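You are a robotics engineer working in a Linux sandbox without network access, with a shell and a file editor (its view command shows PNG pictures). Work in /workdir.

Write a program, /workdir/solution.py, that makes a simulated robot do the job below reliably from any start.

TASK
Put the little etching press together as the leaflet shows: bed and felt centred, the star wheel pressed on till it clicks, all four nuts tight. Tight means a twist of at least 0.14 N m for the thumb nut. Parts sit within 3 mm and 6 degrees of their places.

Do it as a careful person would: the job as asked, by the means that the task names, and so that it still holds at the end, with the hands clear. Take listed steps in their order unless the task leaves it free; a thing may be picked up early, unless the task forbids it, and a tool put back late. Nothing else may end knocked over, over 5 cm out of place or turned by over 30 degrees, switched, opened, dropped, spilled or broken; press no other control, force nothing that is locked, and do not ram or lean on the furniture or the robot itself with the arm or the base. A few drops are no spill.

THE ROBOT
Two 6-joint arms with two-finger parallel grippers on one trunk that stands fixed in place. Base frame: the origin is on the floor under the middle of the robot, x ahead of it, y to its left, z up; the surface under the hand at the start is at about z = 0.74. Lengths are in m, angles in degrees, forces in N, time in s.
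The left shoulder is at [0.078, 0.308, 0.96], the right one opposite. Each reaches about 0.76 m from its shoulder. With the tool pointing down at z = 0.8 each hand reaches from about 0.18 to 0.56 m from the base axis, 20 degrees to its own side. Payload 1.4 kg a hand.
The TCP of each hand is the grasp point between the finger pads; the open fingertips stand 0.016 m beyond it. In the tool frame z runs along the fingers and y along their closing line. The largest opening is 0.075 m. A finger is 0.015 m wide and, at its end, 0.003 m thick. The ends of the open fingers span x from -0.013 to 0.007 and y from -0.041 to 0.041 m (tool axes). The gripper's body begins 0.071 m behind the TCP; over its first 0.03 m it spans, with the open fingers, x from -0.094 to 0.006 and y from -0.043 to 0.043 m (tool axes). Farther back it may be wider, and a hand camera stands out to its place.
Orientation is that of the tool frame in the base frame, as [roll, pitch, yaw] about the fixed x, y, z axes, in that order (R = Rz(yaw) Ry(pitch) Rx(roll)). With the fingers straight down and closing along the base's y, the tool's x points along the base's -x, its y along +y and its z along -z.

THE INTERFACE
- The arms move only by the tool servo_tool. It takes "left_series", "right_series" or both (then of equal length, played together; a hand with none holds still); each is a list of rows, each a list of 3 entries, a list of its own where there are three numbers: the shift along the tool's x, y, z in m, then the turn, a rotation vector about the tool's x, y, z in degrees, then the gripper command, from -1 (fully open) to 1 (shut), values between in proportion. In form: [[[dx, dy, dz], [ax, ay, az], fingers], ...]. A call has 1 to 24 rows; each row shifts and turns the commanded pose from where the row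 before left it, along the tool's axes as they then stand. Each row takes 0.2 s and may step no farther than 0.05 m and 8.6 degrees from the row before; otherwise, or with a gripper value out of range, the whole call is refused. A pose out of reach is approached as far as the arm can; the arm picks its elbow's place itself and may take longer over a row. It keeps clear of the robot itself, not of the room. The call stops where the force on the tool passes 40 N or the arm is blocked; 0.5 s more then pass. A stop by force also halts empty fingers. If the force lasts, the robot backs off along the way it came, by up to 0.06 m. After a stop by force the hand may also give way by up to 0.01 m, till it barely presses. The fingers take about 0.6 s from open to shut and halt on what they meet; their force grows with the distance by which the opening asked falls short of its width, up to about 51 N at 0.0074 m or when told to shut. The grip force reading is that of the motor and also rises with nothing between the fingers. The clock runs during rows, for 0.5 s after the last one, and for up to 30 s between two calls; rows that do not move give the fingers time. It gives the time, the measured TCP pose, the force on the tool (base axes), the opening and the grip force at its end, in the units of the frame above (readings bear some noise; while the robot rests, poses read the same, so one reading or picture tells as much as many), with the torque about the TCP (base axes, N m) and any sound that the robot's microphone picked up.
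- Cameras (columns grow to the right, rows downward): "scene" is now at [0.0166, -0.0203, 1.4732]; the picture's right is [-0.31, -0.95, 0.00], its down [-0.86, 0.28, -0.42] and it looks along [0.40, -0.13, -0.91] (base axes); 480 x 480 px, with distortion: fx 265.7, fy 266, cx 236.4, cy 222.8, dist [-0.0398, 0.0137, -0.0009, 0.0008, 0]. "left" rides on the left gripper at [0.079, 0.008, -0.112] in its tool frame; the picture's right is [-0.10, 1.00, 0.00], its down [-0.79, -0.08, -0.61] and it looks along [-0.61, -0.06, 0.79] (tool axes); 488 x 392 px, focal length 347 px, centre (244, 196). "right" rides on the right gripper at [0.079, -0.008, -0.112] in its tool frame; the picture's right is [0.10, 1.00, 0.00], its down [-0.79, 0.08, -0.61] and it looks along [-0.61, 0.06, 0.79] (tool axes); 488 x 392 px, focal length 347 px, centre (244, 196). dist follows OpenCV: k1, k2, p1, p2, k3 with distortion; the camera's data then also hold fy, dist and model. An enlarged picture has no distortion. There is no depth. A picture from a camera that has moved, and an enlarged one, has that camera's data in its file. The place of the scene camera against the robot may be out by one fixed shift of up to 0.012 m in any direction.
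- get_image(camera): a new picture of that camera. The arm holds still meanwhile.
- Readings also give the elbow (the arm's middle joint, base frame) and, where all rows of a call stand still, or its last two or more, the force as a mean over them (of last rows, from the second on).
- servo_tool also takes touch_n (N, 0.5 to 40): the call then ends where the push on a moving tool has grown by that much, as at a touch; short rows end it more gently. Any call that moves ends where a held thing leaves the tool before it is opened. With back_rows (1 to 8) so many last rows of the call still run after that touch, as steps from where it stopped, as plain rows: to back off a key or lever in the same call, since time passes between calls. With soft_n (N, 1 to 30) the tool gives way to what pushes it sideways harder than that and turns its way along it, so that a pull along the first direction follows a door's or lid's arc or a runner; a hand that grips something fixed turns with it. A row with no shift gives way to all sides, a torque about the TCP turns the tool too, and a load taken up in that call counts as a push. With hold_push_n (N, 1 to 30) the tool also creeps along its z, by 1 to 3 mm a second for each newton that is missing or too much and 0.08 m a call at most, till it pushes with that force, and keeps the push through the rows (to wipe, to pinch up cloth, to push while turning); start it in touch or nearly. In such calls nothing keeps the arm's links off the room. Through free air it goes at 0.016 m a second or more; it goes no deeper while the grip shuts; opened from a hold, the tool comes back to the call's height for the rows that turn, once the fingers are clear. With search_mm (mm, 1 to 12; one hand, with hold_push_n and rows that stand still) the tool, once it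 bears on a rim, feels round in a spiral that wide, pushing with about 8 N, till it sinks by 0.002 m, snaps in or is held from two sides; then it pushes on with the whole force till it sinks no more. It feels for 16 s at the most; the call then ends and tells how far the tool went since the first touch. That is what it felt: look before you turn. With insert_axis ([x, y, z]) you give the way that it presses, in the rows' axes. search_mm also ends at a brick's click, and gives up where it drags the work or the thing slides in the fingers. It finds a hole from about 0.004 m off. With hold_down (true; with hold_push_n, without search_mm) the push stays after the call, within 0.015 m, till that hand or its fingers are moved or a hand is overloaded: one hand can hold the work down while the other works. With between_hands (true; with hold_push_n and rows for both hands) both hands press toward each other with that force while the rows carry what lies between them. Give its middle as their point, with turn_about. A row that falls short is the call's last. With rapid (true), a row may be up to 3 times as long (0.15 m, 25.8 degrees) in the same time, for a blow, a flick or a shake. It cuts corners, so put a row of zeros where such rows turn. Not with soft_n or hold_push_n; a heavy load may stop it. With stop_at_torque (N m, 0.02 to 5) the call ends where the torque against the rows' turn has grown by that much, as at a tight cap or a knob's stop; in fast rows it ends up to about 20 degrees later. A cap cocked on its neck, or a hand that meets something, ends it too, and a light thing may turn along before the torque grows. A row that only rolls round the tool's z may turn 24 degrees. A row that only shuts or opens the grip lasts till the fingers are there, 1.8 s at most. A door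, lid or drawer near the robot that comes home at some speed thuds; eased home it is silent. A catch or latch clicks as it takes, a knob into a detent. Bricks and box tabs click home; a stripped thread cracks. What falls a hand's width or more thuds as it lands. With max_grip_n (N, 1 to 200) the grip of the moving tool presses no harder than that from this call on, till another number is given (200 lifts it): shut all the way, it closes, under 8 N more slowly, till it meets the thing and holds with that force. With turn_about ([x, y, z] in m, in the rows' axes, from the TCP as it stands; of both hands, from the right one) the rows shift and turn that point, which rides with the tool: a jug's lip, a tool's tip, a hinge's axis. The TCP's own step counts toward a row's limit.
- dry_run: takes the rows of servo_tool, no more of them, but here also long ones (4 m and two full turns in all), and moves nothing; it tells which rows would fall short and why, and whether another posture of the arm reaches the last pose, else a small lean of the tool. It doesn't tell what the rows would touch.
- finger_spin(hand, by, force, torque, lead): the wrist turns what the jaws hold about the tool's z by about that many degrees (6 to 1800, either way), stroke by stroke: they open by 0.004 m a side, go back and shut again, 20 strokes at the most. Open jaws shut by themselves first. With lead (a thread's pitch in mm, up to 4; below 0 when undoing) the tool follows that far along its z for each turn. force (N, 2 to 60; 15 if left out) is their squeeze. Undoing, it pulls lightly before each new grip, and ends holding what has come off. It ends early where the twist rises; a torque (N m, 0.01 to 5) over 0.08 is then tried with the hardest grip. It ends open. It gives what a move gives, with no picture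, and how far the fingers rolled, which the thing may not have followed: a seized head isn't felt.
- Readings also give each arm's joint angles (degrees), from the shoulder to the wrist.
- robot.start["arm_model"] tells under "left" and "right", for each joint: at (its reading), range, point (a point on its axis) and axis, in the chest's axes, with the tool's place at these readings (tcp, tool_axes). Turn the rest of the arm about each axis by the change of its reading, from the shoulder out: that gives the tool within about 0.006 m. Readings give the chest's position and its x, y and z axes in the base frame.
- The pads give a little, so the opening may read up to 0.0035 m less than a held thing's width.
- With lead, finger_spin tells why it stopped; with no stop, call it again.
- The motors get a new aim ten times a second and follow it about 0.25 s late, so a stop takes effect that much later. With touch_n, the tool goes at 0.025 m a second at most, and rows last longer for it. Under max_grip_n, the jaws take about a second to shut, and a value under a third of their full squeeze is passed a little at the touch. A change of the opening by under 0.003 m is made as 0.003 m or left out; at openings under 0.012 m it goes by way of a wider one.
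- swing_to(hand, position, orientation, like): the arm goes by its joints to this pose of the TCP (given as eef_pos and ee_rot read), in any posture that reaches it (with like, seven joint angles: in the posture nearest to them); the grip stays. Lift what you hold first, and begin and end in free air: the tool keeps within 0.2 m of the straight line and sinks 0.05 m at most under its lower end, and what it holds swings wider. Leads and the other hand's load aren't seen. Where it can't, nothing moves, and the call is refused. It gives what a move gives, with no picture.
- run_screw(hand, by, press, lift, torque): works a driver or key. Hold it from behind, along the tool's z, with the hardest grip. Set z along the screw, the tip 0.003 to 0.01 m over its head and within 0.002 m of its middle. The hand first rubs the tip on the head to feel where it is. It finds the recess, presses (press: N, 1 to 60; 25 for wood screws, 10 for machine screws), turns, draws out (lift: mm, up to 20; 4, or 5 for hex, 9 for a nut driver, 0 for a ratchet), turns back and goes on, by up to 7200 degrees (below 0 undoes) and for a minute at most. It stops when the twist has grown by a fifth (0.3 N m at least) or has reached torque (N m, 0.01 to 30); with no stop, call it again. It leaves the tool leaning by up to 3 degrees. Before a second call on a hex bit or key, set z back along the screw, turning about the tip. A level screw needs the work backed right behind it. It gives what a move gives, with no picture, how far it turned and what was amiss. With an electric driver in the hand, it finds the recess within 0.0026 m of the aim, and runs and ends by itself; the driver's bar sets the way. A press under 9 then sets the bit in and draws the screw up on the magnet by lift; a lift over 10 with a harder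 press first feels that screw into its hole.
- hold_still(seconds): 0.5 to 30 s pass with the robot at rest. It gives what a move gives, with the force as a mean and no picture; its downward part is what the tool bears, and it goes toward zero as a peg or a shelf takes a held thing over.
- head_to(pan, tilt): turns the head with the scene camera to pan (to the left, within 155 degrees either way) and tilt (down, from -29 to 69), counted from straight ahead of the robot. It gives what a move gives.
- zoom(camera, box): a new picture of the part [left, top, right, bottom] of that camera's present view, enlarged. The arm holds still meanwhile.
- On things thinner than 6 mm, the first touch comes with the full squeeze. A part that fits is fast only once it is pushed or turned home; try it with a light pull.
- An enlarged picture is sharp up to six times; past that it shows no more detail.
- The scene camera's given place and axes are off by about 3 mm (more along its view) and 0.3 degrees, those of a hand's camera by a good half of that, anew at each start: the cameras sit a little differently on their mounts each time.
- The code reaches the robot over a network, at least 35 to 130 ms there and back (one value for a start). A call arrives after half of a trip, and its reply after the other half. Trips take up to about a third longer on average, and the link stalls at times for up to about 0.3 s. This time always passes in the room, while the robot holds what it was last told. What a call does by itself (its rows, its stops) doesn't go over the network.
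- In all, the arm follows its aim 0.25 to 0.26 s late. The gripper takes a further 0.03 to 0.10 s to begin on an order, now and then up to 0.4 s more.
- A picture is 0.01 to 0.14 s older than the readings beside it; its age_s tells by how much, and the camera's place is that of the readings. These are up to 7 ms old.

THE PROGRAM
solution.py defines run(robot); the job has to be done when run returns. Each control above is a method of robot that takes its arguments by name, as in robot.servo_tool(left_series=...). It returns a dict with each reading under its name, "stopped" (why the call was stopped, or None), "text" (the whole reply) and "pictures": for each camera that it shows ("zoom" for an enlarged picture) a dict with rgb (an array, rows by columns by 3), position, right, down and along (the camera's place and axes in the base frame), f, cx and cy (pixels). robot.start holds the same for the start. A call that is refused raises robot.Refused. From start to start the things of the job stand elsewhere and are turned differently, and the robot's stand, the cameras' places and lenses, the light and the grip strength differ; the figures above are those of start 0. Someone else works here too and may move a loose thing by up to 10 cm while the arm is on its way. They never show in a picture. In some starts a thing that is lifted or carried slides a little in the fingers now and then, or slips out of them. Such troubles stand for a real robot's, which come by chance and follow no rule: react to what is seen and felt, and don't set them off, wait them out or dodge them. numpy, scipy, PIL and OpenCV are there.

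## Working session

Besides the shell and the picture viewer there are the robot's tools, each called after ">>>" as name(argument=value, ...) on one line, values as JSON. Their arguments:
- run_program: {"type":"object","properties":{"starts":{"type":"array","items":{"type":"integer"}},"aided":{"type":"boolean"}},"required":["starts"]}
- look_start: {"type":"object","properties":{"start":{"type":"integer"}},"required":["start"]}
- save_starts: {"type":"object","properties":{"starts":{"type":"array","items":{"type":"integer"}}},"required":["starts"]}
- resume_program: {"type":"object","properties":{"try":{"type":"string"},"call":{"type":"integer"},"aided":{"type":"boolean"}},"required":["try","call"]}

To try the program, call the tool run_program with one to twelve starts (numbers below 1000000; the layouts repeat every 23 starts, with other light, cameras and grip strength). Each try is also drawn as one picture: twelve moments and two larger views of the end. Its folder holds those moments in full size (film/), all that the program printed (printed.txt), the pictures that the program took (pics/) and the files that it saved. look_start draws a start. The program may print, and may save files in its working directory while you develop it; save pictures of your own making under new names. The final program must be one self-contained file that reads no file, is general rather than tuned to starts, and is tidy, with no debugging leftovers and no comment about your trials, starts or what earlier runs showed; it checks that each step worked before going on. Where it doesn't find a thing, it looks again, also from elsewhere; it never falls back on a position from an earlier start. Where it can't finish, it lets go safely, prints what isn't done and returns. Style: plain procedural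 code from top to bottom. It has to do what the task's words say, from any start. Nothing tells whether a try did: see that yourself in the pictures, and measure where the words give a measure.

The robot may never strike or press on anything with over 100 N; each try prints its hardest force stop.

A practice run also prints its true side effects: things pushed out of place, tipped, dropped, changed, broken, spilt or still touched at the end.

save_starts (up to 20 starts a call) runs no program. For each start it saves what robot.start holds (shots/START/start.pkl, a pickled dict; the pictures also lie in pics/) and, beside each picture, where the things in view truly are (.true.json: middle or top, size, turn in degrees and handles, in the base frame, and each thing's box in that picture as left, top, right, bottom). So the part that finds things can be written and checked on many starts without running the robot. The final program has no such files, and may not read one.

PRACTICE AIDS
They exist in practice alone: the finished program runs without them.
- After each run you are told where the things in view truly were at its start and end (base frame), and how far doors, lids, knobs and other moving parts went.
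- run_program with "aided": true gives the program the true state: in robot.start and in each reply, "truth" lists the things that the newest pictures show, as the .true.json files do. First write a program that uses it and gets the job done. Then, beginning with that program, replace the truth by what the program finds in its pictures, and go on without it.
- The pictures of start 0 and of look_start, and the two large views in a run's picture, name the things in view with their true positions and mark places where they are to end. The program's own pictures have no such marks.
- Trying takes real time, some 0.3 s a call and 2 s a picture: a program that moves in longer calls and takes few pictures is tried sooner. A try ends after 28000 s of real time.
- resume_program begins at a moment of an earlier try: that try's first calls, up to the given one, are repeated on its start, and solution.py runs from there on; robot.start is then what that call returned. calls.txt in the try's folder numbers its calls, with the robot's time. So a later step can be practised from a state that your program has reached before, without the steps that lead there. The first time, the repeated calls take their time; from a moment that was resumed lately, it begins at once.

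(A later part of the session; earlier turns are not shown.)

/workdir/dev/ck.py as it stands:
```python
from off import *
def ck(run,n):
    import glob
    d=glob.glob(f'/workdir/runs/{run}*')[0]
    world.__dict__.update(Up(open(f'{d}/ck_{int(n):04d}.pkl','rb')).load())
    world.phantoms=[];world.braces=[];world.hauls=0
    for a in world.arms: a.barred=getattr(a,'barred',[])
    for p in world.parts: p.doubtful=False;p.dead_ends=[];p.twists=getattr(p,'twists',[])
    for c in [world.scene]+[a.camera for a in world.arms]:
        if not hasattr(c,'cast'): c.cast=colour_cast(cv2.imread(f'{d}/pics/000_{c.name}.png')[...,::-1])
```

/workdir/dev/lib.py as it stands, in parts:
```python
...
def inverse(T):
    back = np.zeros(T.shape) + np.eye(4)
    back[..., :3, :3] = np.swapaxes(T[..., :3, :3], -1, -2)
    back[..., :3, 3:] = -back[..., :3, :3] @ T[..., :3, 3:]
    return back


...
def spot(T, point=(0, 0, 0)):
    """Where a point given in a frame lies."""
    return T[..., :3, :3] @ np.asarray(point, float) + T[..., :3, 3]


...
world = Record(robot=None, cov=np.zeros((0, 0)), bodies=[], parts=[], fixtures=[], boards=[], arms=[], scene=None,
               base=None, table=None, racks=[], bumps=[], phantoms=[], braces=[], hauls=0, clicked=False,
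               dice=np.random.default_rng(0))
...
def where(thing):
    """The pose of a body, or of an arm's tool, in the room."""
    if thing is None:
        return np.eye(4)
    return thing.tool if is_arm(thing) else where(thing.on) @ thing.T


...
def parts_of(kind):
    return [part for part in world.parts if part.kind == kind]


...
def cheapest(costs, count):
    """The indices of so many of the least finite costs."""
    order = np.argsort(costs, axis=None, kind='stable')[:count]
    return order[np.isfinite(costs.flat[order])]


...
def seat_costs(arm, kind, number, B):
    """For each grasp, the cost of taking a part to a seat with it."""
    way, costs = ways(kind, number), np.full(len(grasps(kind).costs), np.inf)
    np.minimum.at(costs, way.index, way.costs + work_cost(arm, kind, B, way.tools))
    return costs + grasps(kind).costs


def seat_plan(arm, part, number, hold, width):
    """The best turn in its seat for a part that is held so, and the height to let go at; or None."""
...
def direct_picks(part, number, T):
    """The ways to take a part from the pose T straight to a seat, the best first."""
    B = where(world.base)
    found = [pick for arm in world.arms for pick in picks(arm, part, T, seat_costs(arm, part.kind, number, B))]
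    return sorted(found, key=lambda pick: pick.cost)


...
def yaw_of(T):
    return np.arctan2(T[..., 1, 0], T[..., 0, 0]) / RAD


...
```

```bash
cd /workdir; cat src/70*; ls runs/049_start41/ck_04* runs/049_start41/ck_11*; cat dev/rb.py
```

```text
# ---------------------------------------------------------------- choosing grasps

# How far out from its seat a part first meets the press, and how far out it may be let go.
ENTRY = dict(cheek=139, guide=13, drive=85, bed=55, felt=45, top=40, block=19, bridge=18, nut=8, wheel=13)
DROPS = dict(drive=(0, 18, 22, 26, 30, 34, 38), top=(5, 8), felt=(0, 2, 4), bed=(0, 2), block=(0, 2), guide=(0, 3, 6),
             nut=(6.5,))

# The turns about the tool's x and z by which a grasp may be askew.
SKEWS = np.array([(0, 0), (8, 0), (-8, 0), (0, 8), (0, -8), (7, 7), (7, -7), (-7, 7), (-7, -7), (16, 0), (-16, 0)])


def sites(kind):
    """Where a part may be pinched, but for its symmetries: the middle, the closing line, the width and a cost."""
    if kind == 'base':
        return [([78, y * s, z], axis, width, 0) for s in SIGNS for z in (48, 56)
                for y, axis, width in ((35, Y, 9.8), (35, X, 17), (39, X, 17))]
    if kind == 'cheek':
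        return [([22.75, 0, z], X, 32.5, 0) for z in (104, 98)] + [([18, 0, z], Y, 16, 2) for z in (100, 60)]
    if kind in ROLLERS:
        return [([0, y, 0], X, 14 if kind == 'guide' else 30, abs(y) / 10)
                for y in dict(guide=(0, 8, 19), top=(0, 8), drive=(0, 8, -8))[kind]]
    if kind == 'wheel':
        return [([0, 0, z], unit([1, 1, 0]), 22, abs(z - 26) / 3) for z in (28, 26)]
    if kind in LAYERS:
        half = SHAPES[kind].high
        return [([x, 0, 0], Y, 2 * half[1], x / 30) for x in (0, 50, 56, 62, 75, 88) if x < half[0] - 7]
    if kind == 'bridge':
        return [([x, 0, z], Y, 16, x / 8 + z / 2) for x in (0, 12) for z in (0, 2)] + \
            [([0, y, 0], Z, 10, 1) for y in (0, 4)]
    if kind == 'block':
        return [([x, 0, z], Y, 23, x / 4 + abs(z - 6) / 6) for x in (0, 4) for z in (9, 5, 0)] + \
            [([0, y, z], X, 20, 2) for y in (0, 9) for z in (10, 5, 0)] + [([0, 0, 0], Z, 28, 1)]
    return [([0, 0, z], turn(Z, 15)[:3, 0], 23.2, cost) for z, cost in ((2, 0), (4, 0.7), (-1, 3))]


@functools.cache
def grasps(kind):
    """The poses of the tool in a part's frame with which it can be held, with their depths, widths and costs."""
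    found = []
    for centre, axis, width, cost in sites(kind):
        a = across(axis)[0]
        around = frame(np.array(centre, float), a, axis, np.cross(a, axis)) @ turn(Y, np.arange(0, 360, 10))
        around = np.concatenate([around, around @ turn(Z, 180)])
        around = around[around[:, 2, 2] < 0] if kind in ROLLERS else around
        for depth, shallowness in ((15, 6), (12, 1.2), (8, 0), (2, 0.2)):
            tools = around @ shift([0.4 * (16 - depth) - 1, 0, -depth])
            if kind in LAYERS and depth == 15:
                # By the very tips, these can be taken off a bare top even with a leaning tool.
                up = -np.sign(tools[:, 2, 2])
                lowest = (fingertips(tools, width)[..., 2] * up).min(0)
                tools = shift((up * (1.4 - SHAPES[kind].high[2] - lowest).clip(0))[:, None] * Z) @ tools
            free = apart(gripper_shape(round(width + 6)), tools, SHAPES[kind], np.eye(4), 3) > 1.8
            found += [(tool, depth, width, cost + shallowness) for tool in tools[free]]
    return Record(**dict(zip(('poses', 'depths', 'widths', 'costs'), map(np.array, zip(*found)))))


def symmetries(kind, fine=False):
    """All turns of a part that leave it as it is; with fine, all after which it sits in its seat just as well."""
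    if kind in ROLLERS:
        spins = turn(Y, np.arange(0, 360, 10))
        return spins if kind == 'drive' else np.concatenate([spins, turn(Z, 180) @ spins])
    if kind == 'nut' or kind == 'wheel' and fine:
        return turn(Z, np.arange(0, 360, 15 if fine else 30))
    return twins(kind, np.eye(4), None)


def way_out(kind):
    """The direction in which a part comes off the press, in the base's frame."""
    return -Y if kind == 'wheel' else Z


def reach_cost(arm, tools, moves=()):
    """A cost for tool poses (infinite if they are out of reach) that also have to be reached after the moves."""
    lean = angle_between(tools[..., :3, 2], -Z)
    margin = np.zeros(lean.shape)
    near = lean < 80
    for move in [0 * Z, *moves]:
        if near.any():
            now = leeway(arm, shift(np.broadcast_to(move, lean.shape + (3,))[near]) @ tools[near])
            margin[near] = np.where(margin[near] > 0, np.minimum(margin[near], now), now)
            near = margin > 2
    cost = 0.03 * (16 - margin).clip(0) ** 2 + 0.4 * (7 - margin).clip(0) ** 2 + (lean / 35) ** 2
    return np.where(near, cost, np.inf)


def room_cost(tools, widths, things, moves, least=1):
    """A cost for how near the open gripper comes to things at these poses and after the moves; infinite under least."""
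    cost = np.zeros(len(tools))
    for width in np.unique(widths.round()):
        some = np.flatnonzero(widths.round() == width)
        shape = gripper_shape(int(min(width + 7, WIDEST)))
        room = clearance(shape, tools[some], things, 7)
        for move in moves:
            free = room > least
            room[free] = np.minimum(room[free], clearance(shape, shift(move) @ tools[some[free]], things, 7))
        cost[some] = np.where(room > least, 0.25 * (7 - room) ** 2, np.inf)
    return cost


def fingertips(tools, widths):
    """The corners of the open fingers' ends."""
    return np.stack([spot(tools, [x, 0, 16]) + s * (np.asarray(widths)[..., None] / 2 + 5) * tools[..., :3, 1]
                     for x in (-5, 7) for s in SIGNS])


def bump_cost(tools, widths):
    """A cost for how near the fingertips come to where grasps have failed; infinite where that was three times or so."""
    tips = fingertips(tools, widths)
    cost = sum(3 * np.exp(-(norm(tips - bump) / 9) ** 2).sum(0) for bump in world.bumps)
    return np.where(cost < 15, cost, np.inf)


def ground_cost(tools, widths):
    """A cost for how near the gripper comes to the ground."""
    tips = fingertips(tools, widths)
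    floor = ground(tips)
    bulges = tools[..., 2, :] @ np.array([[x, s * y, z, 1] for x, y, z in BULGES for s in SIGNS]).T
    room = np.minimum((tips[..., 2] - floor).min(0), bulges.min(-1) - floor.min(0))
    return np.where(room > 0.8, 0.25 * (7 - room).clip(0) ** 2, np.inf)


def cheapest(costs, count):
    """The indices of so many of the least finite costs."""
    order = np.argsort(costs, axis=None, kind='stable')[:count]
    return order[np.isfinite(costs.flat[order])]


def picks(arm, part, T, costs, enough=12, ignored=()):
    """The best ways to take a part that lies at T, with these costs for its grasps; skewed ones if need be."""
    options, things, found = grasps(part.kind), obstacles(arm, [part, *ignored]), []
    T = max(T, grounded(part.shape, T), key=lambda pose: pose[2, 3]) if part.on is None else T
    usable = np.flatnonzero(np.isfinite(costs))
    pivots = shift(options.depths[usable, None] * Z)
    for skews in (SKEWS[:1], SKEWS[1:] if part.kind not in ROLLERS + ('base', 'cheek') else SKEWS[:0]):
        if not len(usable) or not len(skews) or found and min(pick.own for pick in found) < 9:
            break
        square = symmetries(part.kind)[:, None] @ options.poses[usable]
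        holds = square @ pivots @ turn(np.c_[skews[:, 0], 0 * skews[:, 0], skews[:, 1]])[:, None, None] @ inverse(pivots)
        skew, _, which = np.indices(holds.shape[:3]).reshape(3, -1)
        holds, square = holds.reshape(-1, 4, 4), np.broadcast_to(square, holds.shape).reshape(-1, 4, 4)
        widths = options.widths[usable[which]] + norm(skews[skew]) / 2
        own = reach_cost(arm, T @ holds, [30 * Z]) + bump_cost(T @ holds, widths) + norm(skews[skew]) / 3
        own[options.depths[usable[which]] + widths / 2 * np.sin(np.abs(skews[skew, 0]) * RAD) > 15.5] = np.inf
        rough = own + costs[usable[which]] + ground_cost(T @ holds, widths)
        count = len(found)
        for batch in np.array_split(cheapest(rough, 1200), 12):
            room = room_cost(T @ holds[batch], widths[batch], things, [15 * Z, 35 * Z])
            for i, extra in zip(batch, room):
                if extra < np.inf and apart(gripper_shape(round(widths[i] + 6)), shift(np.arange(0, 91, 6)[:, None] * Z)
                                            @ T @ holds[i], part.shape, T, 3).min() > 0.8:
                    found.append(Record(cost=own[i] + costs[usable[which[i]]] + extra, own=own[i] + extra, arm=arm,
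                                        index=usable[which[i]], hold=holds[i], square=square[i], span=widths[i],
                                        width=options.widths[usable[which[i]]]))
            if len(found) >= count + enough:
                break
    return sorted(found, key=lambda pick: pick.cost)


def entry_cost(kind, tools, widths, things, out, least=1):
    """The costs of the room that the gripper has on its way to these poses at a seat, and the heights to let go at."""
    costs, drops = np.full(len(tools), np.inf), np.zeros(len(tools))
    todo = np.arange(len(tools))
    for drop in DROPS.get(kind, [0]):
        moves = [(ENTRY[kind] + 15 - drop) * share * out for share in (0.3, 0.65, 1)]
        cost = room_cost(shift(drop * out) @ tools[todo], widths[todo], things, moves, least) + drop / 3
        better = cost < costs[todo]
        costs[todo[better]], drops[todo[better]] = cost[better], drop
        todo = todo[costs[todo] > drop / 3 + 2]
    return costs, drops


@functools.cache
def ways(kind, number):
    """The poses of the tool in the base's frame that bring a part to a seat, with their grasps and costs."""
    B, options = shift((TABLE + FEET) * Z), grasps(kind)
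    order = list(SEATS)
    things = [(SHAPES['base'], B), (make_shape([box(-400, 400, -400, 400, 0, BOARD + 6)], 400), shift(TABLE * Z))]
    things += [(SWEPT_WHEEL if other_kind == 'wheel' else SHAPES[other_kind], B @ seat)
               for other_kind in order[:order.index(kind) + 1] for i, seat in enumerate(SEATS[other_kind])
               if (other_kind, i) != (kind, number)]
    tools = (SEATS[kind][number] @ symmetries(kind, True))[:, None] @ options.poses
    steep = tools[..., 2, 2] < -dict(nut=0.76, wheel=0.4).get(kind, 0.55)
    tools, index = tools[steep], np.nonzero(steep)[1]
    costs = entry_cost(kind, B @ tools, options.widths[index], things, way_out(kind))[0]
    good = np.isfinite(costs)
    return Record(tools=tools[good], index=index[good], costs=costs[good])


def about_rod(tools, angle):
    """Poses of the tool at a nut, in the base's frame, turned clockwise about the nut's rod."""
    rods = shift(np.sign(spot(tools)) * [*RODS[0], 0])
    return rods @ turn(Z, -np.asarray(angle)) @ inverse(rods) @ tools


def push_lead(arm, u, B):
    """By how many degrees for each newton the joints' aims have to lead, to push the wheel along its shaft."""
    hub, way = spot(B, spot(SEATS['wheel'][0])), B[..., :3, 1]
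    torques = [(np.cross(hub - spot(T), way) * (T[..., :3, :3] @ axis)).sum(-1)
               for T, axis in zip(links(arm, u), JOINT_AXES)]
    return np.stack(torques, -1) / 1000 / STIFFNESS


def work_cost(arm, kind, B, tools, stroke=60):
    """A cost for reaching these poses of the tool at a seat, with the base at B, and for pushing or turning there."""
    out = (B[..., :3, :3] @ way_out(kind)) * (ENTRY[kind] + 20)
    if kind == 'nut':
        return sum(reach_cost(arm, B @ about_rod(tools, stroke * share), [out]) for share in (0, 0.5, 1))
    costs = reach_cost(arm, B @ tools, [out])
    near = np.isfinite(costs)
    if kind == 'wheel' and near.any():
        u = solve(arm, (B @ tools)[near])
        lead = 32 * push_lead(arm, u, np.broadcast_to(B, near.shape + (4, 4))[near])
        costs[near] += (norm(lead) / 10) ** 2 + (3 - leeway(arm, forward(arm, u + lead))).clip(0)
        bracing = zip(np.moveaxis(brace_costs(other(arm), B), -1, 0), crowding(tools))
        costs += functools.reduce(np.minimum, (reach + crowd for reach, crowd in bracing), 35)
    return costs


def seat_costs(arm, kind, number, B):
    """For each grasp, the cost of taking a part to a seat with it."""
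    way, costs = ways(kind, number), np.full(len(grasps(kind).costs), np.inf)
    np.minimum.at(costs, way.index, way.costs + work_cost(arm, kind, B, way.tools))
    return costs + grasps(kind).costs


def seat_plan(arm, part, number, hold, width):
    """The best turn in its seat for a part that is held so, and the height to let go at; or None."""
    B, seats = where(world.base), SEATS[part.kind][number] @ symmetries(part.kind, True)
    costs = work_cost(arm, part.kind, B, seats @ hold)
    near = cheapest(costs, 40)
    room, drops = entry_cost(part.kind, B @ seats[near] @ hold, np.full(len(near), width), obstacles(arm, [part]),
                             B[:3, :3] @ way_out(part.kind), 0)
    for i in cheapest(costs[near] + room, 1):
        return Record(number=number, seat=seats[near[i]], drop=drops[i], cost=costs[near[i]] + room[i])


def direct_picks(part, number, T):
    """The ways to take a part from the pose T straight to a seat, the best first."""
    B = where(world.base)
    found = [pick for arm in world.arms for pick in picks(arm, part, T, seat_costs(arm, part.kind, number, B))]
    return sorted(found, key=lambda pick: pick.cost)


@functools.cache
def braces():
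    """The poses of the tool, in the base's frame, whose shut fingers hold the press down by a cheek; and their costs."""
    B = shift((TABLE + FEET) * Z)
    x, y, against, aside, heading = np.array(list(itertools.product(
        (-15.5, 15.5), (-38, 38), (-15, 0, 15, 30), (-25, -12, 0, 12, 25), range(0, 360, 45)))).T
    tools = (shift(np.c_[x, y, 124 + 0 * x]) @ turn(X, -against) @ turn(Y, aside) @ pointing(heading)
             @ shift([-1, 0, -16]))
    things = [(SHAPES['base'], B)] + [(SHAPES['cheek'], B @ seat) for seat in SEATS['cheek']]
    costs = room_cost(B @ shift(8 * Z) @ tools, np.full(len(tools), -7), things, [20 * Z, 45 * Z]) / 2
    costs += (against / 25) ** 2 + (aside / 17) ** 2 + 2 * (against < 0)
    return Record(tools=tools[costs < 6], costs=costs[costs < 6])


def crowding(tools):
    """For each brace and each of these poses of the hand at the wheel, a cost for how near the two hands come."""
    centres, radii = np.array([[90, 0, -128], [-40, 0, -80], [-44, 0, -170], [0, 0, -25]]), np.array([32, 60, 50, 28])
    ways_across = apply(braces().tools, centres)[:, None, :, None] - apply(tools, centres)[:, None]
    return (25 - (norm(ways_across) - radii - radii[:, None]).min((2, 3))).clip(0) ** 2 / 60


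def brace_costs(arm, B):
    """For each brace, the cost of reaching it with the base at B."""
    return reach_cost(arm, B[..., None, :, :] @ braces().tools, [40 * Z]) + braces().costs
runs/049_start41/ck_0409.pkl
runs/049_start41/ck_0430.pkl
runs/049_start41/ck_0452.pkl
runs/049_start41/ck_0471.pkl
runs/049_start41/ck_0491.pkl
runs/049_start41/ck_1112.pkl
runs/049_start41/ck_1132.pkl
runs/049_start41/ck_1152.pkl
runs/049_start41/ck_1171.pkl
import sys,re,glob,json,copy
from ck import *
def pics(run):
    d=glob.glob(f'/workdir/runs/{run}*')[0]
    zs=[int(l.split()[0]) for l in open(d+'/calls.txt') if l.split()[-1]=='zoom']
    fs=sorted(glob.glob(d+'/pics/*_zoom.json'),key=lambda f:int(f.split('/')[-1].split('_')[0]))
    assert len(zs)==len(fs),(len(zs),len(fs))
    cam={}
    for l in open(d+'/printed.txt'):
        m=re.match(r'\[(\d+) t\d+\]\s+see (\w+) (\w+)',l)
        if m: cam.setdefault(int(m.group(1)),[m.group(2)]).append(m.group(3))
    return d,dict(zip(zs,fs)),cam
def view_of(f,name):
    p=json.load(open(f));p['rgb']=cv2.imread(f[:-4]+'png')[...,::-1].copy()
    camera=world.scene if name=='scene' else [a for a in world.arms if a.name==name][0].camera
    if camera.on is not None:
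        for a in world.arms:
            if a is not camera.on: note_joints(a,solve(a,shift([200,500*a.side,1010])@pointing(40*a.side,10)))
        note_joints(camera.on,solve(camera.on,camera_reading(p)@inverse(camera.given)))
    else:
        for a in world.arms: note_joints(a,solve(a,shift([200,500*a.side,1010])@pointing(40*a.side,10)))
    return make_view(camera,p['rgb'],p['f'],(p['cx'],p['cy']))
if __name__=='__main__':
  for run in sys.argv[1:]:
    d,fs,cam=pics(run);print('==',run)
    cen=[int(l[1:].split()[0]) for l in open(d+'/printed.txt') if ' centre [' in l or "release 0 [('felt" in l]
    cks=sorted(int(f[-8:-4]) for f in glob.glob(d+'/ck_*.pkl'));ims=[]
    for n,(name,*kinds) in sorted(cam.items()):
        if n<cks[0] or 'felt' not in kinds or 'base' not in kinds or n not in fs: continue
        if not any(-9<n-k<=0 for k in cen): continue
        c=max(k for k in cks if k<n)
        ck(run,c)
        if not all(parts_of(k)[0].seated for k in LAYERS):
            c=min(k for k in cks if k>=n);ck(run,c)
            if c-n>8 or not all(parts_of(k)[0].seated for k in LAYERS): continue
        v=view_of(fs[n],name)
        for p in [world.base]+parts_of('cheek'): sight(p,v)
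        s=f'{n} {name:5s} base {world.base.last.score:.2f}/{world.base.last.amount:.0f}'
        for k in LAYERS:
            p=parts_of(k)[0];restart(p,where(world.base)@SEATS[k][0],np.array([4,1.2,.1,.1,.1,.8]),world.base)
        for k in ('felt','bed'):
            p=parts_of(k)[0];ok=sight(p,v);f=p.last
            s+=f' | {k} {ok:d} {f.score:.2f}/{f.amount:.0f} {between(SEATS[k][0],p.T).round(1)[[0,1,2,5]]} sd {np.sqrt(world.cov[p.slot,p.slot][0,0]):.1f}'
        print(s)
```

```bash
cd /workdir; cat src/72*; cat > dev/t60.py <<'E'
from rb import *
import time
ck('049_start41',452)
part=parts_of('wheel')[0]
print('base',where(world.base)[:3,3].round(),yaw_of(where(world.base)))
print('wheel',where(part)[:3,3].round())
t=time.time()
ps=direct_picks(part,0,where(part))
print(len(ps),time.time()-t)
for p in ps:
    plan=seat_plan(p.arm,part,0,p.square,p.width)
    print(p.arm.name,round(p.cost,1),round(p.own,1),p.index,plan and round(plan.cost,1))
B=where(world.base)
for arm in world.arms:
    c=seat_costs(arm,'wheel',0,B)
    print(arm.name,[(i,round(c[i],1)) for i in cheapest(c,12)])
for q in world.parts[1:]:
    print(q.kind,q.seated,q.found,spot(inverse(B)@where(q)).round())
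E
cd dev; python3 t60.py
```

```text
# ---------------------------------------------------------------- places for the base and for loose parts

def stands_safely(poses, margin):
    return inside_table(apply(poses, np.array([[x, y, 0] for x in (98, -98) for y in (46, -46)]))).min(-1) > margin


def base_room(poses, things, wheel):
    """The clearance of the base at these poses, with its wheel if asked, from the things."""
    room = np.full(len(poses), 20.0)
    for shape, T in things:
        room = np.minimum(room, apart(FOOTPRINTS[wheel], poses, shape, T, 20))
    return room


def stances():
    """Poses for the base on the bare table: for each heading and side, the nearest that is safe and two behind it."""
    centre, fixed = spot(where(world.base)), [(body.shape, body.T) for body in world.boards + world.fixtures]
    found = []
    for yaw in range(0, 360, 15):
        for y in np.arange(-180, 181, 20) + centre[1].round(-1):
            row = shift([[x, y, TABLE + FEET] for x in range(260, 620, 6)]) @ turn(Z, yaw)
            found += list(row[stands_safely(row, 7)][:11:5])
    found = np.array(found)
    return found[base_room(found, fixed, False) > 8]


def stance_costs(kind, number, poses):
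    """The cost of bringing a loose part of a kind to a seat, for each of these poses of the base."""
    options, way = grasps(kind), ways(kind, number)
    best, every = np.full(len(poses), np.inf), np.arange(len(options.costs))
    lying_at = np.array([where(part) for part in parts_of(kind) if part.found and not part.seated])
    for arm in world.arms:
        takes = np.zeros(len(every))
        if len(lying_at):
            handy = grounded(SHAPES[kind], shift([420, 400 * arm.side, TABLE]) @ turn(Z, np.arange(0, 360, 30)))
            regrasp = dict(cheek=25, wheel=20, drive=16, top=14).get(kind, 8) + lying_costs(arm, kind, handy, every).min(0)
            # There is seldom room to pass a large part from one hand to the other.
            regrasp += (60 if SHAPES[kind].radius > 45 else 22) * any(arm.side * spot(lying_at)[:, 1] < 0)
            takes = np.minimum(lying_costs(arm, kind, lying_at, every), regrasp).mean(0)
        costs = way.costs + (options.costs + takes)[way.index]
        order = cheapest(costs, len(costs))
        some = order[np.unique((way.tools[order, :3, :3] * 3).round().reshape(-1, 9), axis=0, return_index=True)[1]]
        best = np.minimum(best, (costs[some] + work_cost(arm, kind, poses[:, None], way.tools[some])).min(1))
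    if list(SEATS).index(kind) >= list(SEATS).index('wheel'):
        best[base_room(poses, [(body.shape, body.T) for body in world.boards + world.fixtures], True) < 6] = np.inf
    return best.clip(max=200) + (45 - inside_table(spot(poses, spot(SEATS[kind][number]))).clip(max=45)) / 20


def mounted():
    return [part for part in world.parts if part.seated]


def open_seats(kind):
    taken = [part.number for part in parts_of(kind) if part.seated]
    return [number for number in range(len(SEATS[kind])) if number not in taken]


@functools.cache
def handles():
    """The grasps on the posts of the bare base: their poses, widths, costs and corners (0 to 3)."""
    options, B = grasps('base'), shift((TABLE + FEET) * Z)
    steep = np.flatnonzero((options.poses[:, 2, 2] < -0.45) & (options.costs < 1))
    poses = (symmetries('base')[:, None] @ options.poses[steep]).reshape(-1, 4, 4)
    widths, costs = np.tile(options.widths[steep], 2), np.tile(options.costs[steep], 2)
    costs = costs + room_cost(B @ poses, widths, [(SHAPES['base'], B)], [15 * Z, 35 * Z, 70 * Z])
    good = costs < 8
    return Record(poses=poses[good], widths=widths[good], costs=costs[good], corners=(poses[good, :2, 3] > 0) @ [2, 1])


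def yaw_of(T):
    return np.arctan2(T[..., 1, 0], T[..., 0, 0]) / RAD


def carry_costs(poses):
    """For each two of these poses of the base, the cost of carrying it between them by two opposite posts."""
    options = handles()
    left, right = (reach_cost(arm, poses[:, None] @ options.poses, [25 * Z]) + options.costs for arm in world.arms)

    def at_both(costs):
        return np.array([np.maximum(costs, row).min(1, initial=np.inf) for row in costs])

    reach = np.min([at_both(left[:, options.corners == k]) + at_both(right[:, options.corners == 3 - k])
                    for k in range(4)], axis=0)
    turned = np.abs((yaw_of(poses)[:, None] - yaw_of(poses) + 180) % 360 - 180)
    return np.where(turned < 106, 14 + reach / 2 + turned / 40 + norm(spot(poses)[:, None] - spot(poses)) / 100, np.inf)


def job_costs(poses):
    """The cost of the whole job for each of these poses of the base."""
    return sum(stance_costs(kind, number, poses) for kind in SEATS for number in range(len(SEATS[kind])))


def better_stances(places, costs, gain):
    """Poses to carry the base to next, on its way to the best of the places; none unless that gains so much."""
    here = flat(where(world.base))[None]
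    poses, costs = np.concatenate([here, places]), np.r_[job_costs(here), costs]
    hops = carry_costs(poses)
    hops[0], hops[:, 0] = hops[0].clip(max=45), np.inf
    to_go = (shortest_path(hops) + costs).min(1)
    better = cheapest(hops[0] + to_go, 12)
    return poses[better[to_go[better] < to_go[0]]] if to_go[0] + gain < costs[0] else []


# The cost of a place from which no way leads straight to a seat.
NO_WAY = 70

# Small parts are turned upright in stages; let go with these tilts and spins, they still fall upright.
TILTS = dict(nut=[(28, 15)], block=[(15, 0), (12, 90)], bridge=[(46, 0)])


def fallen(part, poses):
    """The poses in which a part comes to rest when it is let go at these."""
    tilt = swing(poses[..., :3, 2] * np.sign(poses[..., 2:3, 2]), Z)
    tilt *= norm(tilt)[..., None] < 55
    return grounded(part.shape, nudge(poses, np.concatenate([0 * tilt, tilt], axis=-1)))


def free_places(part, shunned):
    """Poses in which a part can be put down on open, level ground, clear of the shunned shapes too."""
    things = [(body.shape, where(body)) for body in world.parts + world.fixtures if body is not part and body.found]
    things += shunned + world.racks
    spots = np.array(list(itertools.product(range(240, 600, 12), range(-620, 621, 12), [TABLE + BOARD + 3])), float)
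    reach = np.min([norm((spots - SHOULDER * [1, side, 1])[:, :2]) for side in SIGNS], axis=0)
    spots = spots[(reach > 230) & (reach < 500) & (inside_table(spots) > 40)]
    room = np.min([gap(shape, apply(inverse(T), spots), 90) for shape, T in things], axis=0)
    ways_to_lie = RESTS[part.kind] + TILTS[part.kind] if part.kind in TILTS else [(0, 0)]
    turns = np.concatenate([turn(Z, np.arange(0, 360, 30)) @ turn(X, tilt) @ turn(Z, spin) for tilt, spin in ways_to_lie])
    turns = turns @ shift(-(part.shape.low + part.shape.high) / 2)
    found, spacing = [], np.full(len(spots), np.inf)
    for i in np.argsort(-room.clip(max=70) - inside_table(spots).clip(max=70) / 3):
        if room[i] > 30 and spacing[i] > 40 and len(found) < 40:
            poses = grounded(part.shape, shift(spots[i]) @ turns)
            rim = apply(poses, part.shape.corners * 1.1 + 4 * np.sign(part.shape.corners))
            level = (np.ptp(ground(rim), axis=1) == 0) & (inside_table(rim).min(1) > 15)
            if level.any():
                poses = poses[level]
                found.append(poses[np.min([apart(part.shape, poses, shape, T, 20) for shape, T in things], axis=0) > 16])
                spacing = np.minimum(spacing, norm(spots - spots[i]))
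    return np.concatenate(found + [np.zeros((0, 4, 4))])


def lying_costs(arm, kind, places, index, B=None):
    """The costs of reaching the grasps with these indices on a part at each of the places, past the press at B."""
    options, rows = grasps(kind), []
    holds = symmetries(kind)[:, None] @ options.poses[index]
    for some in np.array_split(places, len(places) * holds.size // 2000000 + 1):
        tools = some[:, None, None] @ holds
        steep = tools[..., 2, 2] < -0.25
        costs = np.full(steep.shape, np.inf)
        costs[steep] = ground_cost(tools[steep], np.broadcast_to(options.widths[index], steep.shape)[steep])
        costs[costs < np.inf] += reach_cost(arm, tools[costs < np.inf], [30 * Z])
        if B is not None:
            room = apart(gripper_shape(30), tools[costs < np.inf], FOOTPRINTS[1], B, 5)
            costs[costs < np.inf] += np.where(room > 2, 0, np.inf)
        rows.append(costs.min(1))
    return np.concatenate(rows)


def onward_costs(part, places, B):
    """The cost of getting a part that is let go at each of the places to a seat, with the base at B."""
    lies = fallen(part, places)
    best = NO_WAY + angle_between(lies[:, :3, 2], Z) / 5 * (part.kind not in ROLLERS)
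    for arm in world.arms:
        costs = seat_costs(arm, part.kind, open_seats(part.kind)[0], B)
        depths = grasps(part.kind).depths
        index = np.concatenate([cheapest(np.where(depths == depth, costs, np.inf), 12) for depth in np.unique(depths)])
        if len(index):
            best = np.minimum(best, (costs[index] + lying_costs(arm, part.kind, lies, index, B)).min(1))
    for T in part.dead_ends:
        for i in np.flatnonzero(norm(spot(lies) - spot(T)) < 15):
            best[i] += 20 * alike(part.kind, lies[i], T, 15, 20)
    return best + 3 * (angle_between(lies[:, :3, 2], places[:, :3, 2]) > 5)


def place_plan(arm, part, hold, width, places, onward):
    """The best of the places to put down a part that is held so (with a cost); or None."""
    poses = (places[:, None] @ symmetries(part.kind)).reshape(-1, 4, 4)
    costs = np.repeat(onward, len(poses) // len(places)) + reach_cost(arm, poses @ hold, [30 * Z])
    tools = shift(2 * Z) @ poses @ hold
    near = cheapest(costs + ground_cost(tools, width) + bump_cost(tools, width), 60)
    total = costs[near] + room_cost(tools[near], np.full(len(near), width), obstacles(arm, [part]), [30 * Z])
    for i in cheapest(total, 1):
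        return Record(T=poses[near[i]], cost=total[i])


def detour_picks(part, places, onward):
    """The ways to take a part to one of the places, the best first.

    Where the part would lie on its side or head, the onward cost is lowered to that of turning it further from there.
    """
    options, T = grasps(part.kind), where(part)
    tools = (T @ symmetries(part.kind))[:, None] @ options.poses
    near = np.min([reach_cost(arm, tools).min(0) for arm in world.arms], axis=0)
    index = cheapest(np.minimum(near, 30) + options.costs, 8000 // len(symmetries(part.kind)))
    index = np.unique([*index, *(pick.index for arm in world.arms for pick in picks(arm, part, T, options.costs, 40))])
    chance = world.dice.random(len(places))
    awkward = places[:, 2, 2] < 0.5
    some = [cheapest(np.where(awkward | (side * spot(places)[:, 1] < 0), np.inf, onward + 8 * chance), 130)
            for side in SIGNS]
    some = np.concatenate(some + [cheapest(np.where(awkward, chance, np.inf), 150)])
    tables = np.array([lying_costs(arm, part.kind, places[some], index) for arm in world.arms])
    for _ in range(3):
        after = (tables + onward[some, None]).min(1) + options.costs[index]
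        further = 12 + (tables + after[:, None]).min((0, 2))
        onward[some] = np.where(awkward[some], np.minimum(onward[some], further), onward[some])
    costs = np.full((2, len(options.costs)), np.inf)
    costs[:, index] = after
    found = [pick for arm, row in zip(world.arms, costs) for pick in picks(arm, part, T, row)]
    return sorted(found, key=lambda pick: pick.cost)
base [436.  83. 744.] -1.0065408700009517
wheel [ 489. -502.  740.]
15 1.0557522773742676
right 9.0 0.8 137 None
right 9.0 0.8 136 None
right 9.7 0.8 69 None
right 9.7 0.8 66 None
right 10.1 0.8 119 None
right 10.1 0.8 116 None
right 10.8 0.8 44 None
right 10.8 0.8 39 None
right 11.4 1.4 67 9.4
right 11.4 1.4 68 9.4
right 12.2 1.4 118 9.7
right 12.2 1.4 117 9.7
right 12.9 1.4 40 9.7
right 12.9 1.4 43 9.7
right 15.0 0.8 94 None
left [(np.int64(79), np.float64(14.7)), (np.int64(56), np.float64(14.7)), (np.int64(129), np.float64(15.4)), (np.int64(106), np.float64(15.4)), (np.int64(29), np.float64(16.0)), (np.int64(54), np.float64(16.0)), (np.int64(28), np.float64(18.2)), (np.int64(55), np.float64(18.2)), (np.int64(81), np.float64(20.3)), (np.int64(104), np.float64(20.3)), (np.int64(1), np.float64(21.0)), (np.int64(26), np.float64(21.0))]
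right [(np.int64(137), np.float64(8.2)), (np.int64(136), np.float64(8.2)), (np.int64(69), np.float64(8.9)), (np.int64(66), np.float64(8.9)), (np.int64(119), np.float64(9.3)), (np.int64(116), np.float64(9.3)), (np.int64(44), np.float64(10.0)), (np.int64(39), np.float64(10.0)), (np.int64(67), np.float64(10.0)), (np.int64(68), np.float64(10.0)), (np.int64(118), np.float64(10.9)), (np.int64(117), np.float64(10.9))]
cheek True True [  1. -38.  12.]
cheek True True [ 1. 39. 12.]
bed False True [ 216. -286.   17.]
bridge False True [118. 300.  14.]
bridge False True [121. 189.  18.]
felt False True [ 134. -317.   15.]
guide True True [-78.   1.  62.]
guide True True [78.  2. 62.]
drive True True [ 1. -1. 54.]
top False True [  43. -271.   20.]
wheel False True [  64. -583.   -4.]
block False True [ 43. 342.  19.]
block False True [ 37. 265.  19.]
nut False True [-38. 207.  12.]
nut False True [ 80. 256.  12.]
nut False True [-67. 290.  12.]
nut False True [-13. 531.   3.]
```

```bash
cd /workdir; grep -n "bridge" runs/049_start54/printed.txt | grep -v "False 0.00" | cut -c1-200 | awk -F'[][ ]' '$2>=640 && $2<=1260' | tail -130 | cut -d: -f2- | head -90; cat src/40*
```

```text
[803 t1417]    see left bridge True 0.85 n146 s1.8 [ 1.2  0.9 -0.6  0.1 -0.1  0. ] 
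[803 t1417]    see left bridge True 0.84 n130 s1.1 [ 1.   0.3 -0.5 -0.  -0.1  0.1] 
[803 t1417] measure True bridge miss [ -1.7   0.8 -33.7   0.3   0.9  -0.3] in hand [ -10.    0.   18. -174.   -0.   47.] 
[805 t1421]    see left bridge True 0.85 n148 s1.7 [ 0.7  0.7 -0.3  0.2 -0.2 -0. ] 
[805 t1421]    see left bridge True 0.84 n130 s0.9 [ 0.9  0.3 -0.4  0.  -0.   0. ] 
[806 t1421]    see scene bridge True 0.79 n127 s1.8 [-5.6 -1.2  9.  -0.4 -0.2  0. ] 
[806 t1421]    see scene bridge True 0.81 n31 s1.8 [-18.7   0.2  24.5   0.   -0.   -0. ] 
[807 t1421]    see left bridge True 0.85 n144 s1.6 [ 0.9  0.7 -0.5  0.3 -0.1 -0. ] 
[807 t1421]    see left bridge True 0.85 n130 s1.0 [ 1.1  0.3 -0.5  0.  -0.   0. ] 
[807 t1421] measure True bridge miss [  2.5   0.9 -25.5  -0.3   0.4   0.1] in hand [ -10.    0.   18. -174.   -0.   47.] cpu4
[809 t1426]    see left bridge True 0.85 n140 s1.9 [ 1.   1.  -0.5  0.1 -0.1  0.1] 
[809 t1426]    see left bridge True 0.83 n130 s0.6 [ 0.7  0.1 -0.3  0.  -0.  -0. ] 
[810 t1426]    see scene bridge True 0.80 n130 s1.8 [-5.5 -1.2  8.7 -0.4 -0.2  0.1] 
[810 t1426]    see scene bridge True 0.82 n34 s2.2 [-19.9  -0.2  25.8   0.1  -0.1  -0. ] 
[811 t1426]    see left bridge True 0.86 n131 s1.4 [ 1.1  0.9 -0.7  0.2 -0.   0. ] 
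[811 t1426]    see left bridge True 0.83 n130 s0.7 [ 0.7  0.2 -0.4 -0.   0.  -0. ] 
[811 t1426] measure True bridge miss [  0.4   0.2 -21.   -0.2  -0.2  -0. ] in hand [ -10.    0.   18. -174.   -0.   47.] 
[816 t1438]    see left bridge True 0.84 n69 s1.4 [ 0.7  0.7 -0.3  0.1 -0.1  0.1] 
[816 t1438]    see left bridge True 0.81 n124 s0.6 [ 0.1  0.1 -0.1  0.1  0.3  0.1] 
[817 t1438]    see scene bridge True 0.81 n112 s1.7 [-7.3 -1.7 11.4 -0.3 -0.2 -0.1] 
[817 t1438]    see scene bridge True 0.78 n28 s2.5 [-25.   -0.3  34.    0.1   0.   -0. ] 
[818 t1438]    see left bridge True 0.84 n62 s1.5 [ 1.   0.9 -0.4  0.2  0.  -0. ] 
[818 t1438]    see left bridge True 0.81 n123 s0.4 [ 0.3  0.1 -0.1  0.   0.  -0. ] 
[818 t1438] measure True bridge miss [-0.6  0.3 -0.1  0.1  0.1 -0.3] in hand [-10.   0.  18. 174.  -0. -47.] cpu3
[822 t1446]    see left bridge True 0.84 n51 s2.3 [ 1.3  1.2 -1.6  0.   0.1  0.1] 
[822 t1446]    see left bridge True 0.83 n274 s1.5 [ 0.1 -0.3 -0.4  1.8 -2.2  0.2] 
[823 t1446]    see scene bridge True 0.80 n134 s1.9 [-8.2 -1.3 11.7 -0.4 -0.2  0.1] 
[823 t1446]    see scene bridge True 0.75 n79 s2.9 [-18.6   0.4  27.8  -9.4  -1.7  -1.7] 
[823 t1446] measure True bridge miss [-0.7  0.5 -0.5  8.3  1.6  1.3] in hand  
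[823 t1446] release 1 [('bridge', array([-0.7,  0.5, -0.5,  8.3,  1.6,  1.3]))] 
[823 t1446] checkpoint bridge
[838 t1479]    see left bridge True 0.84 n179 s3.0 [-1.4 -0.4  1.  -0.   0.2  0.1] 
[838 t1479]    see left bridge False 0.79 n26 s3.8 [-1.4  0.3  1.5  3.7  0.4  0.5] 
[840 t1482]    see left bridge True 0.79 n182 s1.9 [-0.   0.2  0.3  0.2  0.   0.2] 
[841 t1482]    see scene bridge False 0.78 n17 s0.7 [-2.  -0.1  2.9 -0.1 -0.   0. ] 
[841 t1482]    see scene bridge True 0.70 n141 s4.3 [ 1.  -0.2 -4.  -0.4  5.2  0.6] 
[843 t1486]    see left bridge True 0.83 n106 s2.3 [ 0.8  0.3 -0.3 -0.1  0.   0.2] 
[844 t1486]    see scene bridge False 0.79 n22 s0.9 [-5.2 -0.5  7.5 -0.   0.   0.1] 
[844 t1486]    see scene bridge True 0.71 n153 s2.0 [ 1.2 -0.1 -1.5 -0.6  1.1  0.3] 
[847 t1491]    see left bridge True 0.82 n92 s1.9 [ 1.3  0.3 -0.9 -0.  -0.   0.1] 
[848 t1491]    see scene bridge False 0.81 n22 s0.7 [-3.5 -0.4  5.   0.1  0.   0.1] 
[848 t1491]    see scene bridge True 0.74 n152 s2.2 [ 5.4 -0.2 -6.7 -1.1  0.2  0.1] 
[855 t1502]    see left bridge False 0.68 n293 s6.5 [-1.  -0.9 -0.8 -0.8  0.7 -0.4] 
[855 t1502]    see left bridge False 0.43 n228 s5.7 [ 1.   0.9 -1.3  1.4 -1.7 -0.5] 
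[856 t1502]    see scene bridge True 0.65 n184 s5.1 [-28.5  -4.5  40.   -0.4  -1.   -0.1] 
[856 t1502]    see scene bridge True 0.74 n153 s1.3 [ 1.8 -0.2 -2.5 -0.6 -0.1  0. ] 
[873 t1546]    see right bridge True 0.83 n140 s3.0 [-0.8  3.3 -1.6  0.4  1.4  2.5] 
[873 t1546]    see right bridge False 0.35 n245 s3.7 [ 0.4  1.  -2.2  0.7 -0.5  0.6] 
[875 t1551]    see right bridge True 0.82 n139 s2.3 [-0.1  2.2 -0.5  0.  -0.1 -0.3] 
[875 t1551]    see right bridge False 0.35 n240 s5.1 [-0.9 -1.   1.8  1.  -1.4  0.8] 
[876 t1551]    see scene bridge True 0.67 n186 s2.7 [-23.6  -3.4  34.3   3.8  -2.6   0.4] 
[876 t1551]    see scene bridge True 0.67 n146 s2.7 [-16.3   1.   23.4   0.    0.4   0. ] 
[878 t1554]    see right bridge True 0.82 n118 s2.1 [ 0.1  2.6 -1.3 -2.9  1.1 -2.8] 
[878 t1554]    see right bridge False 0.37 n233 s4.2 [-0.8 -1.6  3.1  0.7 -0.8  0.3] 
[879 t1554]    see scene bridge True 0.70 n187 s3.1 [-24.8  -4.   36.8   5.8   0.    3.2] 
[879 t1554]    see scene bridge True 0.69 n131 s2.9 [-15.9   0.9  23.1  -0.1   0.4   0. ] 
[883 t1561]    see right bridge True 0.80 n103 s2.7 [ 0.2  2.8 -0.9 -6.5  0.5 -0.5] 
[883 t1561]    see right bridge False 0.34 n226 s2.3 [ 1.8 -0.2 -1.9  0.4 -0.4  0.3] 
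[884 t1561]    see scene bridge True 0.68 n186 s2.2 [-18.3  -2.9  25.6   0.1  -3.8   1.6] 
[884 t1561]    see scene bridge True 0.69 n134 s3.7 [-21.4   1.1  30.5  -0.1   0.6   0.5] 
[890 t1574]    see right bridge True 0.82 n162 s1.8 [ 0.1  1.6 -0.9 -0.1  4.  -2.3] 
[890 t1574]    see right bridge False 0.35 n266 s3.5 [ 4.1 -1.  -5.4 -0.3  0.3 -0.2] 
[893 t1584]    see left bridge False 0.33 n272 s3.6 [ 0.1 -0.   1.2  0.7 -0.7  0.1] 
[897 t1595]    see right bridge True 0.86 n104 s2.2 [-0.3  2.  -0.5 -0.1  0.3  0.2] 
[897 t1595]    see right bridge False 0.34 n236 s1.3 [-1.1 -0.2  1.9 -0.4  0.  -0. ] 
[898 t1595]    see scene bridge True 0.68 n186 s2.4 [-17.7  -3.3  25.3  -0.9  -4.8   1.7] 
[898 t1595]    see scene bridge True 0.69 n139 s2.7 [-16.8   0.8  23.7   0.2   0.4   0.4] 
[900 t1599]    see right bridge True 0.86 n94 s2.0 [-0.3  1.8 -0.2  1.2  4.1 -2.4] 
[900 t1599]    see right bridge False 0.31 n233 s2.4 [ 3.4 -0.5 -4.4  0.2 -0.1  0.1] 
[901 t1599]    see scene bridge True 0.68 n185 s2.3 [-18.5  -3.3  26.4  -0.1  -3.7   2.7] 
[901 t1599]    see scene bridge True 0.69 n130 s2.8 [-18.6   0.8  26.3   0.1   0.4   0.4] 
[903 t1602]    see right bridge True 0.86 n85 s1.8 [-0.3  1.7 -0.7 -0.1  4.  -2.2] 
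[903 t1602]    see right bridge False 0.34 n220 s3.4 [ 0.3 -0.   0.6  0.5 -0.8  0.4] 
[904 t1602]    see scene bridge True 0.68 n181 s3.4 [-19.8  -3.5  26.5   0.5   0.8   1.6] 
[904 t1602]    see scene bridge True 0.69 n127 s2.1 [-5.6 -0.   7.1  0.4  0.2  0.3] 
[910 t1615]    see right bridge True 0.84 n149 s1.4 [-0.3  1.3 -1.1 -0.3 -0.1 -0.1] 
[910 t1615]    see right bridge False 0.38 n261 s4.9 [ 0.7 -2.9  2.6  0.6 -0.9  0.5] 
[912 t1618]    see right bridge True 0.86 n100 s1.8 [-0.3  2.2 -1.  -0.1  0.  -0. ] 
[912 t1618]    see right bridge False 0.35 n234 s2.8 [ 3.3 -0.1 -4.3  0.3 -0.4  0.2] 
[913 t1618]    see scene bridge True 0.69 n180 s3.0 [-13.9  -2.6  19.    0.    0.    0.4] 
[913 t1618]    see scene bridge True 0.70 n137 s2.6 [-16.9   0.8  23.8   0.    0.5   0.3] 
[915 t1622]    see right bridge True 0.85 n86 s1.7 [-0.3  1.9 -0.7 -0.   0.  -0. ] 
[915 t1622]    see right bridge False 0.36 n223 s3.4 [-0.3 -1.8  2.8  0.3 -0.6  0.3] 
[916 t1622]    see scene bridge True 0.68 n181 s3.0 [-14.3  -2.8  19.7   0.   -0.1   0.2] 
[916 t1622]    see scene bridge True 0.69 n137 s2.9 [-21.9   0.9  31.1  -0.3   0.4   0.1] 
[921 t1631]    see right bridge True 0.86 n80 s2.9 [-0.2  1.9 -1.1 -0.1  0.5 -0.3] 
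[921 t1631]    see right bridge False 0.36 n215 s3.4 [-0.2 -1.4  2.   0.2 -0.7  0.4] 
[922 t1631]    see scene bridge True 0.66 n178 s2.4 [-12.8  -3.   17.9   3.1   0.5  -1. ] 
[922 t1631]    see scene bridge True 0.68 n135 s2.7 [-22.1   0.7  31.5  -0.3   0.2   0.1] 
[929 t1642]    see right bridge True 0.61 n136 s4.1 [-2.5  0.5  3.6  0.6 -0.4 -0.6] 


# ---------------------------------------------------------------- what is known, and how well

world = Record(robot=None, cov=np.zeros((0, 0)), bodies=[], parts=[], fixtures=[], boards=[], arms=[], scene=None,
               base=None, table=None, racks=[], bumps=[], phantoms=[], braces=[], hauls=0, clicked=False,
               dice=np.random.default_rng(0))

USUAL_LOAD = np.array([0, 9, 5, 0.4, 0, 0])
PLAY = np.array([0.17, 0.06, 0.04, 0.05, 0.1, 0.08])
WANDER = np.array([0.05, 0.07, 0.07, 0.1, 0.1, 0.1])


def claim(sigmas):
    """Add unknowns with these standard deviations to the filter and return their indices."""
    count = len(world.cov)
    world.cov = np.pad(world.cov, (0, len(sigmas)))
    world.cov[count:, count:] = np.diag(np.square(sigmas))
    return slice(count, count + len(sigmas))


def six(mm, degrees):
    """Standard deviations of a pose; each argument is one number, or a pair for level and upright."""
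    return np.concatenate([np.broadcast_to(v, 2)[[0, 0, 1]] for v in (mm, degrees)]).astype(float)


def add_body(T, sigmas, on=None, **more):
    """A rigid body with pose T in the frame of what it is on: an arm, another body or (None) the room."""
    body = Record(T=T, on=on, slot=claim(sigmas), **more)
    world.bodies.append(body)
    return body


def is_arm(thing):
    return hasattr(thing, 'side')


def error_terms(arm, u, play):
    """A joint is off by a constant, by its sag, by its play and by a wandering rest: the four factors."""
    return np.stack([1 + 0 * u, gravity_load(arm, u) - USUAL_LOAD, play + 0 * u, 1 + 0 * u], axis=-2)


def joint_error(arm, u, play=0):
    return (error_terms(arm, u, play) * arm.error).sum(-2)


def true_joints(arm):
    return arm.read + joint_error(arm, arm.read, arm.play)


def where(thing):
    """The pose of a body, or of an arm's tool, in the room."""
    if thing is None:
        return np.eye(4)
    return thing.tool if is_arm(thing) else where(thing.on) @ thing.T


def both(R):
    return np.kron(np.eye(2), R[:3, :3])


def lever(offset):
    """How a point at an offset shifts and turns with a nudge."""
    L = np.eye(6)
    L[:3, 3:] = np.cross(np.eye(3), offset).T * RAD
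    return L


def sway(thing, point):
    """How a point riding on a thing shifts and turns with each unknown of the filter."""
    J = np.zeros((6, len(world.cov)))
    if thing is None:
        return J
    if is_arm(thing):
        frames = links(thing, true_joints(thing))
        axes = [T[:3, :3] @ axis for T, axis in zip(frames, JOINT_AXES)]
        screws = np.array([np.r_[np.cross(a, point - spot(T)) * RAD, a] for T, a in zip(frames, axes)]).T
        J[:, thing.slot] = np.hstack([screws * term for term in error_terms(thing, thing.read, thing.play)])
        return J
    J[:, thing.slot] = lever(point - spot(where(thing))) @ both(where(thing.on))
    return J + sway(thing.on, point)


def absorb(H, information, pull):
    """Kalman update with a measurement of H @ unknowns, given by its information matrix and vector."""
    cross = world.cov @ H.T
    gain = cross @ np.linalg.inv(np.eye(len(H)) + information @ H @ cross)
    change = gain @ pull
    world.cov = world.cov - gain @ information @ cross.T
    world.cov = (world.cov + world.cov.T) / 2
    for body in world.bodies:
        body.T = nudge(body.T, change[body.slot])
    for arm in world.arms:
        arm.error += change[arm.slot].reshape(4, 6)
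        arm.tool = forward(arm, true_joints(arm))


def spread(body, sigmas):
    """The covariance of a body's pose if it shifts, and turns about its middle or the fingers, by sigmas."""
    pivot = PINCH if is_arm(body.on) else spot(body.T, (body.shape.low + body.shape.high) / 2)
    L = lever(spot(body.T) - pivot) * sigmas
    return L @ L.T


def assume(body, T, sigmas):
    """Take it as measured that a body has the pose T on what it is on."""
    information = np.linalg.inv(spread(body, sigmas))
    absorb(np.eye(len(world.cov))[body.slot], information, information @ between(body.T, T))


def loosen(body, sigmas):
    """Allow for the body having moved."""
    world.cov[body.slot, body.slot] += spread(body, sigmas)


def unsettle(arm):
    """Allow for the joints having given way, unread, to a new load."""
    rest = slice(arm.slot.stop - 6, arm.slot.stop)
    world.cov[rest, rest] += np.diag(WANDER ** 2)


def distrust(arm, share):
    """Allow for the joints' constant errors being other than they were found to be elsewhere."""
    constant = slice(arm.slot.start, arm.slot.start + 6)
    world.cov[constant, constant] += np.diag((share * WANDER) ** 2)


def attach(body, holder):
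    """From now on the body rides on holder."""
    T = where(body)
    F = both(where(holder)).T @ (sway(body, spot(T)) - sway(holder, spot(T)))
    rows = F @ world.cov
    rows[:, body.slot] = rows @ F.T
    world.cov[body.slot, :], world.cov[:, body.slot] = rows, rows.T
    body.T, body.on = inverse(where(holder)) @ T, holder


def restart(body, T, sigmas, holder=None):
    """Forget where a body was, and begin anew from a pose in the room."""
    world.cov[body.slot, :] = world.cov[:, body.slot] = 0
    body.T, body.on = inverse(where(holder)) @ T, holder
    loosen(body, sigmas)


def note_joints(arm, u):
    """Follow the arm to new joint readings."""
    change = u - arm.read
    play = np.clip(arm.play + change / PLAY, -1, 1)
    keep = np.exp(-np.abs(change).max() / 25)
    rest = slice(arm.slot.stop - 6, arm.slot.stop)
    world.cov[rest, :] *= keep
    world.cov[:, rest] *= keep
    world.cov[rest, rest] += np.diag((1 - keep ** 2) * WANDER ** 2 + (0.15 * PLAY * (play - arm.play)) ** 2)
    arm.error[3] *= keep
    arm.read, arm.play = u, play
    arm.tool = forward(arm, true_joints(arm))


def tool_reading(reply, arm):
    T = shift(np.array(reply[arm.name + '_eef_pos']) * 1000)
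    T[:3, :3] = Rotation.from_euler('xyz', reply[arm.name + '_ee_rot'], degrees=True).as_matrix()
    return T


def camera_reading(picture):
    U, _, V = np.linalg.svd(np.c_[picture['right'], picture['down'], picture['along']])
    return frame(np.array(picture['position']) * 1000, *(U @ V).T)


def add_camera(name, picture, T, sigmas, on=None):
    height, width = picture['rgb'].shape[:2]
    return add_body(T, sigmas, on, name=name, given=T, size=np.array([width, height]), f=picture['f'],
                    centre=np.array([picture['cx'], picture['cy']]), barrel=picture.get('dist', [0, 0])[:2],
                    cast=colour_cast(picture['rgb']))


def wake(robot):
    """Set up the arms and cameras from the first readings."""
    world.robot = robot
    pictures = robot.start['pictures']
    world.scene = add_camera('scene', pictures['scene'], camera_reading(pictures['scene']), six(7, 0.4))
    for name, side in (('left', 1), ('right', -1)):
        sigmas = np.r_[2, 2.5, 2, 3, 1.5, 2.5, 0, 0.25, 0.25, 0.3, 0.3, 0.3, 0.04 + 0 * PLAY, WANDER]
        arm = Record(name=name, side=side, slot=claim(sigmas), error=np.zeros((4, 6)), play=np.zeros(6), load=None,
                     opening=robot.start[name + '_opening'] * 1000, fingers=-1.0, force=np.zeros(3), barred=[])
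        arm.error[2] = -PLAY
        arm.aim = tool_reading(robot.start, arm)
        arm.read = solve(arm, arm.aim)
        arm.tool = arm.aim
        arm.camera = add_camera(name, pictures[name], inverse(arm.aim) @ camera_reading(pictures[name]),
                                six(1.5, 0.25), arm)
        world.arms.append(arm)
```

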